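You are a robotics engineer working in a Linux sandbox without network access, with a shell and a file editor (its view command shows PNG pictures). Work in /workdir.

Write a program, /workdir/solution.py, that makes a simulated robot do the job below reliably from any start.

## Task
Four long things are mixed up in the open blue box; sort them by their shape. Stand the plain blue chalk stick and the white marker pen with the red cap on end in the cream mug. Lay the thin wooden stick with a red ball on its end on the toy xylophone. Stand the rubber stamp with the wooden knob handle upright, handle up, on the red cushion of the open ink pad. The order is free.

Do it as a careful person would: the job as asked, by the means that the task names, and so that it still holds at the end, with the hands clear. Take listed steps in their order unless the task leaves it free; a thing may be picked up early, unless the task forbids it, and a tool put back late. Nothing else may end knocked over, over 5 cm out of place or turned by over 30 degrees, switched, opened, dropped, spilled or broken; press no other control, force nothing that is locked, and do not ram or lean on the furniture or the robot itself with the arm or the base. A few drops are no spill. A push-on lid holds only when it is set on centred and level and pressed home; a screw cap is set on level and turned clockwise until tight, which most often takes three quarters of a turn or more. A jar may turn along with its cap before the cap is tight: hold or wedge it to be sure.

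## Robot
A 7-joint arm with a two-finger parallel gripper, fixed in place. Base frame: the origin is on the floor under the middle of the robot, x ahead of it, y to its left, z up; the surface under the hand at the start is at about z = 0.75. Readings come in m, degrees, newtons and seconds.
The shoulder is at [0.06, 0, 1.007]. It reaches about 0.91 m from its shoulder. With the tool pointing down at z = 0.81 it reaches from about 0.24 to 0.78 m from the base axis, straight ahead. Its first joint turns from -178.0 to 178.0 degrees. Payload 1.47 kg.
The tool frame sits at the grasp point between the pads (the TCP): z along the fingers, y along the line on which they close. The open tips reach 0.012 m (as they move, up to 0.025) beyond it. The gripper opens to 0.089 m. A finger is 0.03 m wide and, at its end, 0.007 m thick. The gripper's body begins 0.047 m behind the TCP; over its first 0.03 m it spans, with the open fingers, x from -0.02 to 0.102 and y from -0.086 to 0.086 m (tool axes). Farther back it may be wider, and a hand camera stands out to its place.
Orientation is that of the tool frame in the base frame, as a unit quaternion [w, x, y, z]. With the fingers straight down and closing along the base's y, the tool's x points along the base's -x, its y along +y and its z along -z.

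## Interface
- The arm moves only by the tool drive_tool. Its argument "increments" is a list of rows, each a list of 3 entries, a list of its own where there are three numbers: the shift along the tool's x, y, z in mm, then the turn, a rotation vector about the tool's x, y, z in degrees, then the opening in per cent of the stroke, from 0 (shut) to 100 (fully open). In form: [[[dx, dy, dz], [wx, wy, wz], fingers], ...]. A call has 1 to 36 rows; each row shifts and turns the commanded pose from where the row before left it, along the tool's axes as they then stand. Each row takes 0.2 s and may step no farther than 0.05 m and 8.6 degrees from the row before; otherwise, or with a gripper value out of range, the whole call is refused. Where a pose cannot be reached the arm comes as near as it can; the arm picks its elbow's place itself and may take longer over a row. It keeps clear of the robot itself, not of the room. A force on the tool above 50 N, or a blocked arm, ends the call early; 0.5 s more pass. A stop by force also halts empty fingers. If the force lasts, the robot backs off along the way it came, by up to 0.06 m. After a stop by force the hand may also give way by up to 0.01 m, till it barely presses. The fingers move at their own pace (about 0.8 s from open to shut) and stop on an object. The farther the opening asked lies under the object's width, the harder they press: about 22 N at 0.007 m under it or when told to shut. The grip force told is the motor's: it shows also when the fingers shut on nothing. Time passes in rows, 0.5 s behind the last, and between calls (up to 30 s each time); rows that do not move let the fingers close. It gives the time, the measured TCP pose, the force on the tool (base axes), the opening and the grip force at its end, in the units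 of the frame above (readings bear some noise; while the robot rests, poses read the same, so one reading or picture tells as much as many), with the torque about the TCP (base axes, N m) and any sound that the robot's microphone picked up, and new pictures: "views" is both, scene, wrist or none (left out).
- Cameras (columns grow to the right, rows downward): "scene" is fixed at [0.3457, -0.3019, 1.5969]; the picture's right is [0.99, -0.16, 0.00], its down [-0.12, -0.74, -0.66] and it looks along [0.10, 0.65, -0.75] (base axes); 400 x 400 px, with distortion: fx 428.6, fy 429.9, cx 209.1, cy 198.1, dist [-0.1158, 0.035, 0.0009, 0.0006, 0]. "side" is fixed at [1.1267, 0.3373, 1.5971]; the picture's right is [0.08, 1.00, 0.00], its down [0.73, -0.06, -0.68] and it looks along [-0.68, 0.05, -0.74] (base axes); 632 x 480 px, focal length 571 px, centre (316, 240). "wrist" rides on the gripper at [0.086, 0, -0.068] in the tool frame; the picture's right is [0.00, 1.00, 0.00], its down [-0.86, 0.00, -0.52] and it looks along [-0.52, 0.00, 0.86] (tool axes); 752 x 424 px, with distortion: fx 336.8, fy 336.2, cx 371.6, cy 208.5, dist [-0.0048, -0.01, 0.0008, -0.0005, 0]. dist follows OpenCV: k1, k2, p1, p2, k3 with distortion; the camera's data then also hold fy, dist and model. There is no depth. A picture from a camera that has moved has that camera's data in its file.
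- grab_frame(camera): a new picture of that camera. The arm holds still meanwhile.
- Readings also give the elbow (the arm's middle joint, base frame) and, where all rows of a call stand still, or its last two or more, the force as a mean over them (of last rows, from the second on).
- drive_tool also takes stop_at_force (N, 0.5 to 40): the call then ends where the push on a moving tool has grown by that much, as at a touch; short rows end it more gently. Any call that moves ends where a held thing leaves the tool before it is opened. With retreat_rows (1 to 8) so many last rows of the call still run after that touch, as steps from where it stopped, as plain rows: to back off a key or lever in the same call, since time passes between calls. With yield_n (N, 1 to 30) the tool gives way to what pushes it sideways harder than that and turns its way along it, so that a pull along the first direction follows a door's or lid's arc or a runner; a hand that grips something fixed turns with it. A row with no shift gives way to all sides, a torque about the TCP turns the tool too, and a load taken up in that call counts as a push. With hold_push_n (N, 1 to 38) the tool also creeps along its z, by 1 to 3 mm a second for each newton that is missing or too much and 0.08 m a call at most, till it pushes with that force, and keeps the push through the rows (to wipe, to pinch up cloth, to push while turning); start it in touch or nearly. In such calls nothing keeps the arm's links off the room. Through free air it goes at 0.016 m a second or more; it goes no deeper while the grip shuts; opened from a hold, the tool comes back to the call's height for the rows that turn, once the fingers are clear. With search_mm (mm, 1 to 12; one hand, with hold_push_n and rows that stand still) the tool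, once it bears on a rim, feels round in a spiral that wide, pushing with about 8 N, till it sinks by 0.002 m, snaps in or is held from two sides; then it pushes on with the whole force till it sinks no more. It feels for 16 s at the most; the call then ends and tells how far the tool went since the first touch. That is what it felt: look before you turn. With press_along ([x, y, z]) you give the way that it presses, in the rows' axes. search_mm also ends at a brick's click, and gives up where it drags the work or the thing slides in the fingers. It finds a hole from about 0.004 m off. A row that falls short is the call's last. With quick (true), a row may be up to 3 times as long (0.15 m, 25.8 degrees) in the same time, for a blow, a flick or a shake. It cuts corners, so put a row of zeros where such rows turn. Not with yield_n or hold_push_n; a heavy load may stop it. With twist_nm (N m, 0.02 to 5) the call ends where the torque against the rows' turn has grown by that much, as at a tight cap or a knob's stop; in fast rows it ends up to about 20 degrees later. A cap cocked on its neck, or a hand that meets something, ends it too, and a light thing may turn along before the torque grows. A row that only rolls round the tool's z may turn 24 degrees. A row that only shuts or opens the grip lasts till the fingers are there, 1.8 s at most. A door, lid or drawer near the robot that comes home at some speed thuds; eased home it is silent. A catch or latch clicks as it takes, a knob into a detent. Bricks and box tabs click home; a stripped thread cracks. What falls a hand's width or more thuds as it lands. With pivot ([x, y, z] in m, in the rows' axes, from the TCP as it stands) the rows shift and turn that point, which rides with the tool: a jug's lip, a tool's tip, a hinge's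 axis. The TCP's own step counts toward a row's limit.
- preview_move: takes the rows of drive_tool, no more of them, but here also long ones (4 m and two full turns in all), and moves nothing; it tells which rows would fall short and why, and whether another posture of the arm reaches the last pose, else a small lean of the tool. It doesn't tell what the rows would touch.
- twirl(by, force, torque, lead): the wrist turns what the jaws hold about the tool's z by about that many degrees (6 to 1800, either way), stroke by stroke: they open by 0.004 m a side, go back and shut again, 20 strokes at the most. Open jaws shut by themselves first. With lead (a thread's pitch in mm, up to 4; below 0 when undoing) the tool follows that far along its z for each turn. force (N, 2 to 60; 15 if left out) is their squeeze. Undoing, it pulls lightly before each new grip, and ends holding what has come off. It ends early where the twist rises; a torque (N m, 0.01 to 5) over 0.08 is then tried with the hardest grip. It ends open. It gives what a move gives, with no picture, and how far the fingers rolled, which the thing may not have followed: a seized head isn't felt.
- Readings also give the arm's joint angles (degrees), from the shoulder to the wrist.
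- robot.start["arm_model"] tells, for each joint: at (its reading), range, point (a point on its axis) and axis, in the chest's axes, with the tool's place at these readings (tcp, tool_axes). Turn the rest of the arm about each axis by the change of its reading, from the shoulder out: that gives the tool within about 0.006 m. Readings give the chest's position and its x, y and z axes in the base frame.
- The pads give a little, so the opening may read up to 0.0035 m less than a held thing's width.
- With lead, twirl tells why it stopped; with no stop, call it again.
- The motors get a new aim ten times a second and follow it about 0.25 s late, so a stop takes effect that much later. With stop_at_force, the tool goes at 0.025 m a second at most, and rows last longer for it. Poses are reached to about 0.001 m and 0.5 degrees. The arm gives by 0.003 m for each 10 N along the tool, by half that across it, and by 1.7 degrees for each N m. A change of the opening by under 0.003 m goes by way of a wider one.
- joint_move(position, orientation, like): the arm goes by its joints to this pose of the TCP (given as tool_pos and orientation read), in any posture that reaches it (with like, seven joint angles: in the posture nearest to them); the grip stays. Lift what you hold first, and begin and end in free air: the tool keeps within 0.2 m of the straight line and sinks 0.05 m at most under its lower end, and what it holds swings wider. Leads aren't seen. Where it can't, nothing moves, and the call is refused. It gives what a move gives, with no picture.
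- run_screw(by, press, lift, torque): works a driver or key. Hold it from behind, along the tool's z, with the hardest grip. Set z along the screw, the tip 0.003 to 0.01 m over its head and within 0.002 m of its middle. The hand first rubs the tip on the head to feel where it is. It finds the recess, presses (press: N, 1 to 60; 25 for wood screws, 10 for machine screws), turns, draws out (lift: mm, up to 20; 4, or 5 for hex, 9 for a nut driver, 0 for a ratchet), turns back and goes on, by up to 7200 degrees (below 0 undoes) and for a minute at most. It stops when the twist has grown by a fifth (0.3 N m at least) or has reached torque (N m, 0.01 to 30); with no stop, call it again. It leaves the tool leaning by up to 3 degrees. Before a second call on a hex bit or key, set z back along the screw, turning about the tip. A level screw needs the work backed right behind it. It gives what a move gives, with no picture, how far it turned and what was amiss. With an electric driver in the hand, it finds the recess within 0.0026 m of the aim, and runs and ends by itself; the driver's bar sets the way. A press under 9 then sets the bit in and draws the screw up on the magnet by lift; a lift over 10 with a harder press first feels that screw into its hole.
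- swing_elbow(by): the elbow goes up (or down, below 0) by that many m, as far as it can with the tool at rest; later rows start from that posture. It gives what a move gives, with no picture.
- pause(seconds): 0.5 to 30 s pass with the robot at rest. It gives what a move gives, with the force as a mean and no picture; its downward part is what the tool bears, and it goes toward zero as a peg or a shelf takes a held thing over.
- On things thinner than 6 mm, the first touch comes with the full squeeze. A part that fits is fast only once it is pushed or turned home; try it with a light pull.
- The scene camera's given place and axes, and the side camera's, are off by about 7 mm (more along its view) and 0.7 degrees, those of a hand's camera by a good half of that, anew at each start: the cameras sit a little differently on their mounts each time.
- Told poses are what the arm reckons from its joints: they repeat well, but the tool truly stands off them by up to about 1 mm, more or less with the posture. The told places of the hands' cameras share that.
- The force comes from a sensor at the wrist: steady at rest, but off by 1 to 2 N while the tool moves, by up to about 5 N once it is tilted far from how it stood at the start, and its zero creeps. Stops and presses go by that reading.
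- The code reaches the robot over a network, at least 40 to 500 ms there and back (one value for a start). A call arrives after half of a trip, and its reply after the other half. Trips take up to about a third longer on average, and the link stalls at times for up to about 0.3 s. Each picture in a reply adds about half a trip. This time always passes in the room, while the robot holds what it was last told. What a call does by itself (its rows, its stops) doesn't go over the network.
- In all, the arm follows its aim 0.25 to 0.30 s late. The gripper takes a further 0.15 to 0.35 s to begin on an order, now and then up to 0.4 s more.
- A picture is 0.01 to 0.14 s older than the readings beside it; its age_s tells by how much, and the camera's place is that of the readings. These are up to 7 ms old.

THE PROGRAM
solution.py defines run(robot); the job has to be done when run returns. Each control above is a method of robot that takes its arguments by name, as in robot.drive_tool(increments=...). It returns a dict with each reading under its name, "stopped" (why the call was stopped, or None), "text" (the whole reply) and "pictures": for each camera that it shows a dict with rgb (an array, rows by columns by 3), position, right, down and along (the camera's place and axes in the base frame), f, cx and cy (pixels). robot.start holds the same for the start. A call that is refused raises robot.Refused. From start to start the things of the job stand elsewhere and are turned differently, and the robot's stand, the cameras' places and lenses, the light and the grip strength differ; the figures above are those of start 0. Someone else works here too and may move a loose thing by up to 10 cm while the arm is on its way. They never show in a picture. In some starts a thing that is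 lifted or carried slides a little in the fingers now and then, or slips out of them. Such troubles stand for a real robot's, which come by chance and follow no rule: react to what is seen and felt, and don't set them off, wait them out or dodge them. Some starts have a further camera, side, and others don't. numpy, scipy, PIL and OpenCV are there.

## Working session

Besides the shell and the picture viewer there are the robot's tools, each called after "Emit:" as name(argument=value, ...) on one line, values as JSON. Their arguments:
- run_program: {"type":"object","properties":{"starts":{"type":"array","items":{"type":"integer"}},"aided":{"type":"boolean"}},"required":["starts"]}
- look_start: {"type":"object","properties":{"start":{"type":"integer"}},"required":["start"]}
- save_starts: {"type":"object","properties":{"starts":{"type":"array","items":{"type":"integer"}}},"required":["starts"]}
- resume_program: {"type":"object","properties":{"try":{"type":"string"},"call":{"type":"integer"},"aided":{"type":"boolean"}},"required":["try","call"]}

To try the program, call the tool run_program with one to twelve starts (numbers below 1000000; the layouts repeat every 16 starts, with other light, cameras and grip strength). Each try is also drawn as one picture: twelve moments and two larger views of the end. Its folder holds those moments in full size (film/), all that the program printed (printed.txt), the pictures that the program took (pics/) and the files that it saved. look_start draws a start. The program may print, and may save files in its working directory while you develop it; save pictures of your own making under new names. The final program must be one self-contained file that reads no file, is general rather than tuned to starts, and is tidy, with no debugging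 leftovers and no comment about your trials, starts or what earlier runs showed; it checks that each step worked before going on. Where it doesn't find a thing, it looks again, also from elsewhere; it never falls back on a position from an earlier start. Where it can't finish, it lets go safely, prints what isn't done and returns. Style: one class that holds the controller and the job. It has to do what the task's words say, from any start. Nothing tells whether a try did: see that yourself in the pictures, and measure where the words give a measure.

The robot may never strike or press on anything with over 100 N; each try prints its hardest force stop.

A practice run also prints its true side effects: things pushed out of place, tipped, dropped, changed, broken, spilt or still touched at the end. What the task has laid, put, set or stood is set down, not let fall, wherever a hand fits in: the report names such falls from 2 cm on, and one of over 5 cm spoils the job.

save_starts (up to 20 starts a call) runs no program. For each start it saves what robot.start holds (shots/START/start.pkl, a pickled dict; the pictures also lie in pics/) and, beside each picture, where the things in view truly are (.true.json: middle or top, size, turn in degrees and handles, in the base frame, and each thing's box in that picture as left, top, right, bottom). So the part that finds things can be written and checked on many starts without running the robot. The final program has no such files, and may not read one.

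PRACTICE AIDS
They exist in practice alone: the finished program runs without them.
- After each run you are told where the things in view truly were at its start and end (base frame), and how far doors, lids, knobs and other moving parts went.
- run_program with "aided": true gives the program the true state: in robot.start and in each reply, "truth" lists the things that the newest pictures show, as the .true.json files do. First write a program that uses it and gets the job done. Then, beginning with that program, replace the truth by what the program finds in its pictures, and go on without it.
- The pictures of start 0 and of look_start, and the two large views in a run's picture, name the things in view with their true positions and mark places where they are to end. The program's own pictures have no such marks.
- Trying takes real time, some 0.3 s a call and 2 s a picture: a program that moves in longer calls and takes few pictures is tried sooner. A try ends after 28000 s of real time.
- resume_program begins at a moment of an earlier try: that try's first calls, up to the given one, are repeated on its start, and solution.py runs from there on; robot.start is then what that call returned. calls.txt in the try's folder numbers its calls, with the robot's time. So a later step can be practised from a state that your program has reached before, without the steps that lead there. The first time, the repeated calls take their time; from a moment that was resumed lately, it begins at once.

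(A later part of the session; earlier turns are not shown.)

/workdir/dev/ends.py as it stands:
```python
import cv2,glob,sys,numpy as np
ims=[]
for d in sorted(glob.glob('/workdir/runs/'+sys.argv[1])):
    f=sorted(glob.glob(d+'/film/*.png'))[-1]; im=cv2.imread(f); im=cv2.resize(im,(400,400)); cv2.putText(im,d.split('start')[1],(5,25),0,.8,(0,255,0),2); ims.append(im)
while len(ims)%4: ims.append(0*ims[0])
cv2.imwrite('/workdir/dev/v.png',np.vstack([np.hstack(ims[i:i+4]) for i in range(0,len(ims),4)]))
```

```bash
cd /workdir; python3 dev/ends.py '044_*'; ls runs/044_start8024/film; cmp solution.py runs/044_start8109/solution.py && echo same; grep -n "#" solution.py | grep -iE "start [0-9]|trial|run [0-9]|debug|earlier|TODO"; grep -nE "open\(|pickle|imwrite|truth|imread|^import|^from|^class" solution.py
```

```text
00_0s.png
01_23s.png
02_53s.png
03_82s.png
04_117s.png
05_150s.png
06_179s.png
07_229s.png
08_284s.png
09_365s.png
10_451s.png
11_538s.png
same
9:from contextlib import contextmanager, suppress
10:from functools import lru_cache
11:from itertools import product
12:from types import SimpleNamespace
14:import cv2
15:import numpy as np
16:from scipy.spatial import ConvexHull
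17:from scipy.spatial.transform import Rotation
1053:class Sorter:
```

View /workdir/dev/v.png

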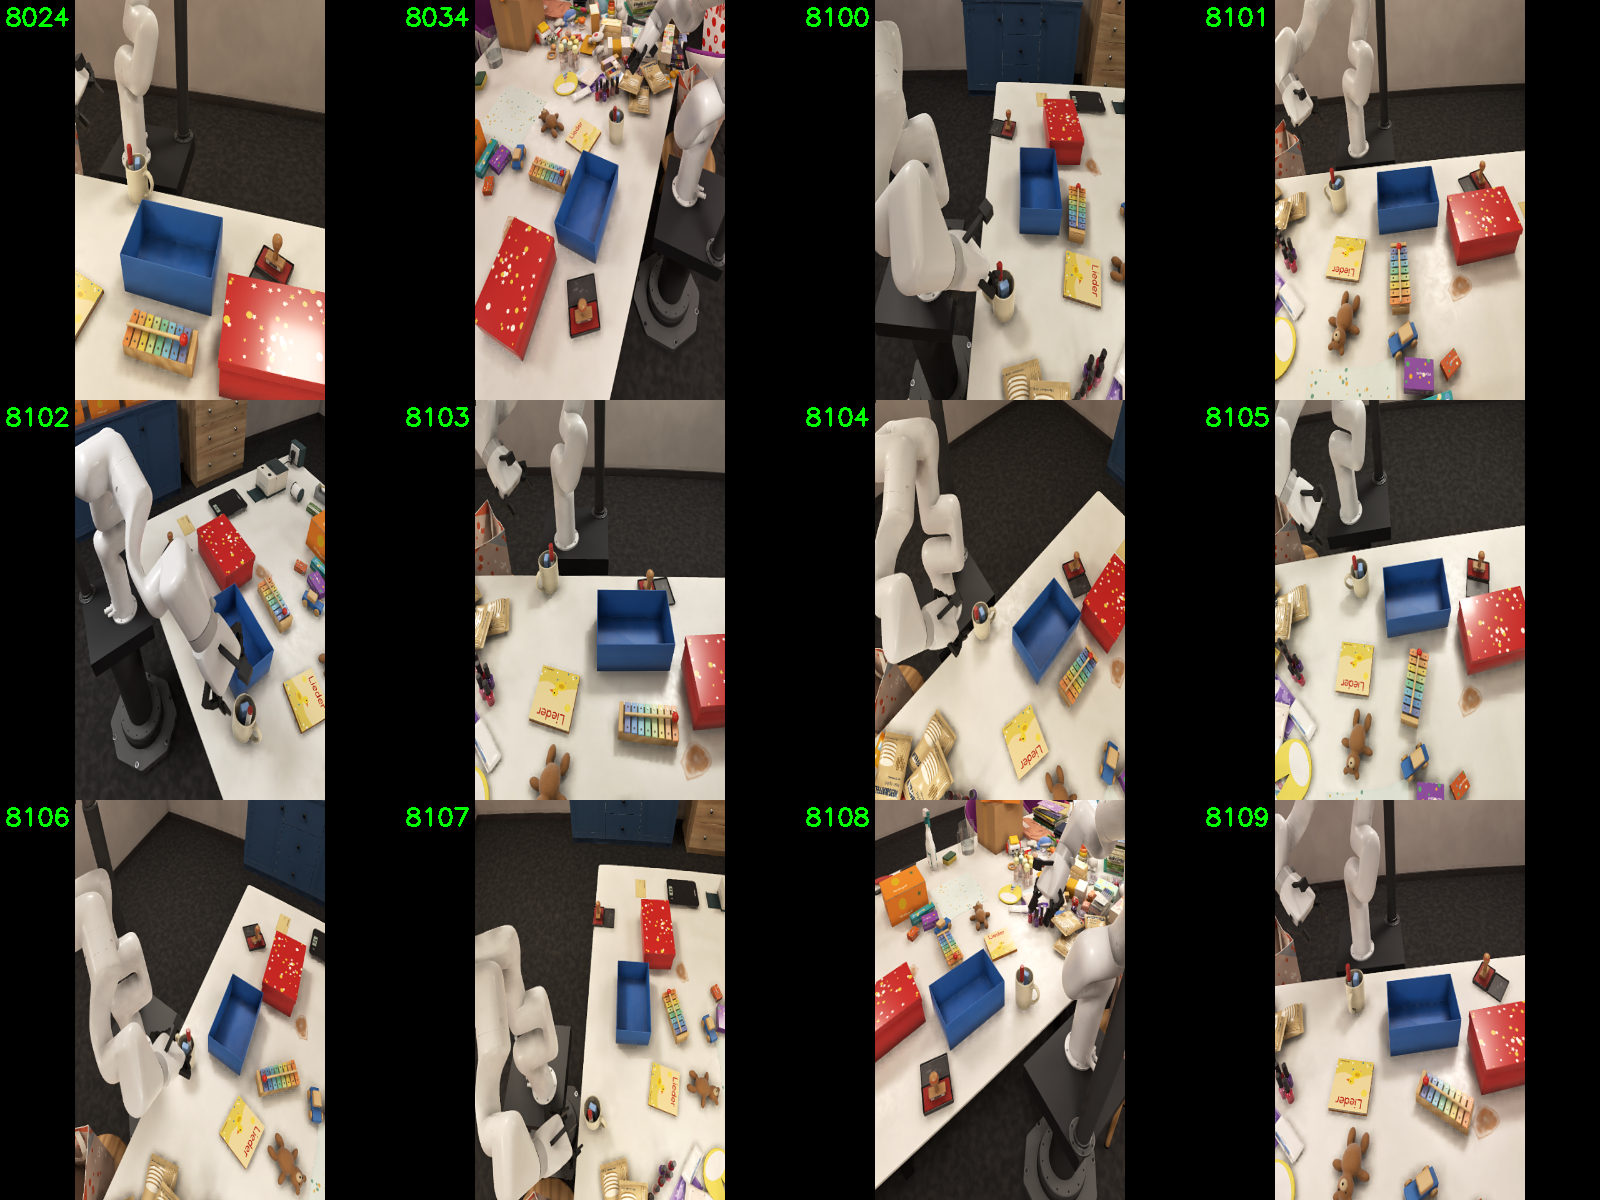

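View /workdir/runs/044_start8024/film.png

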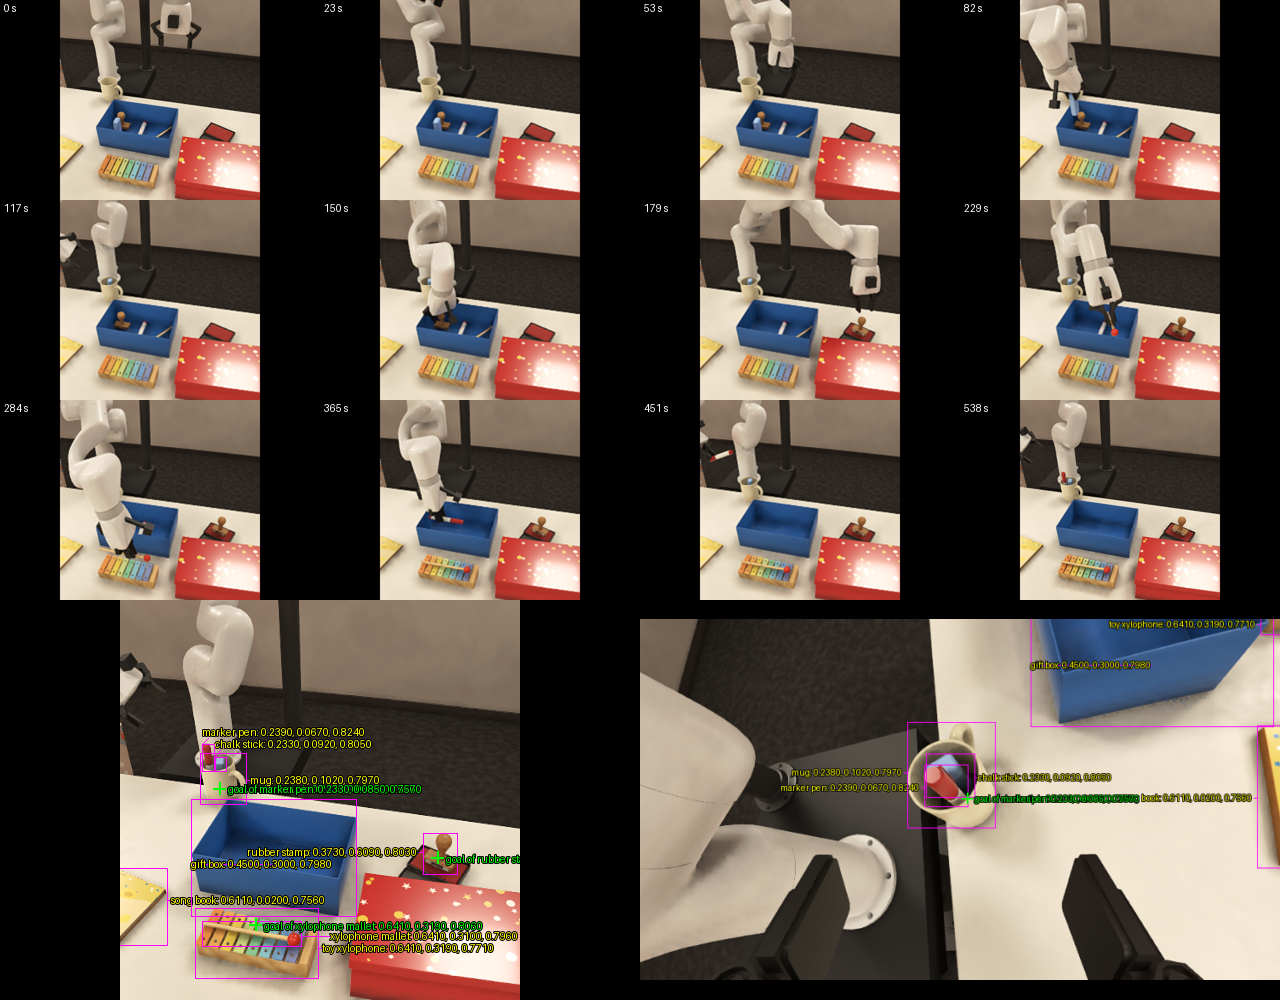

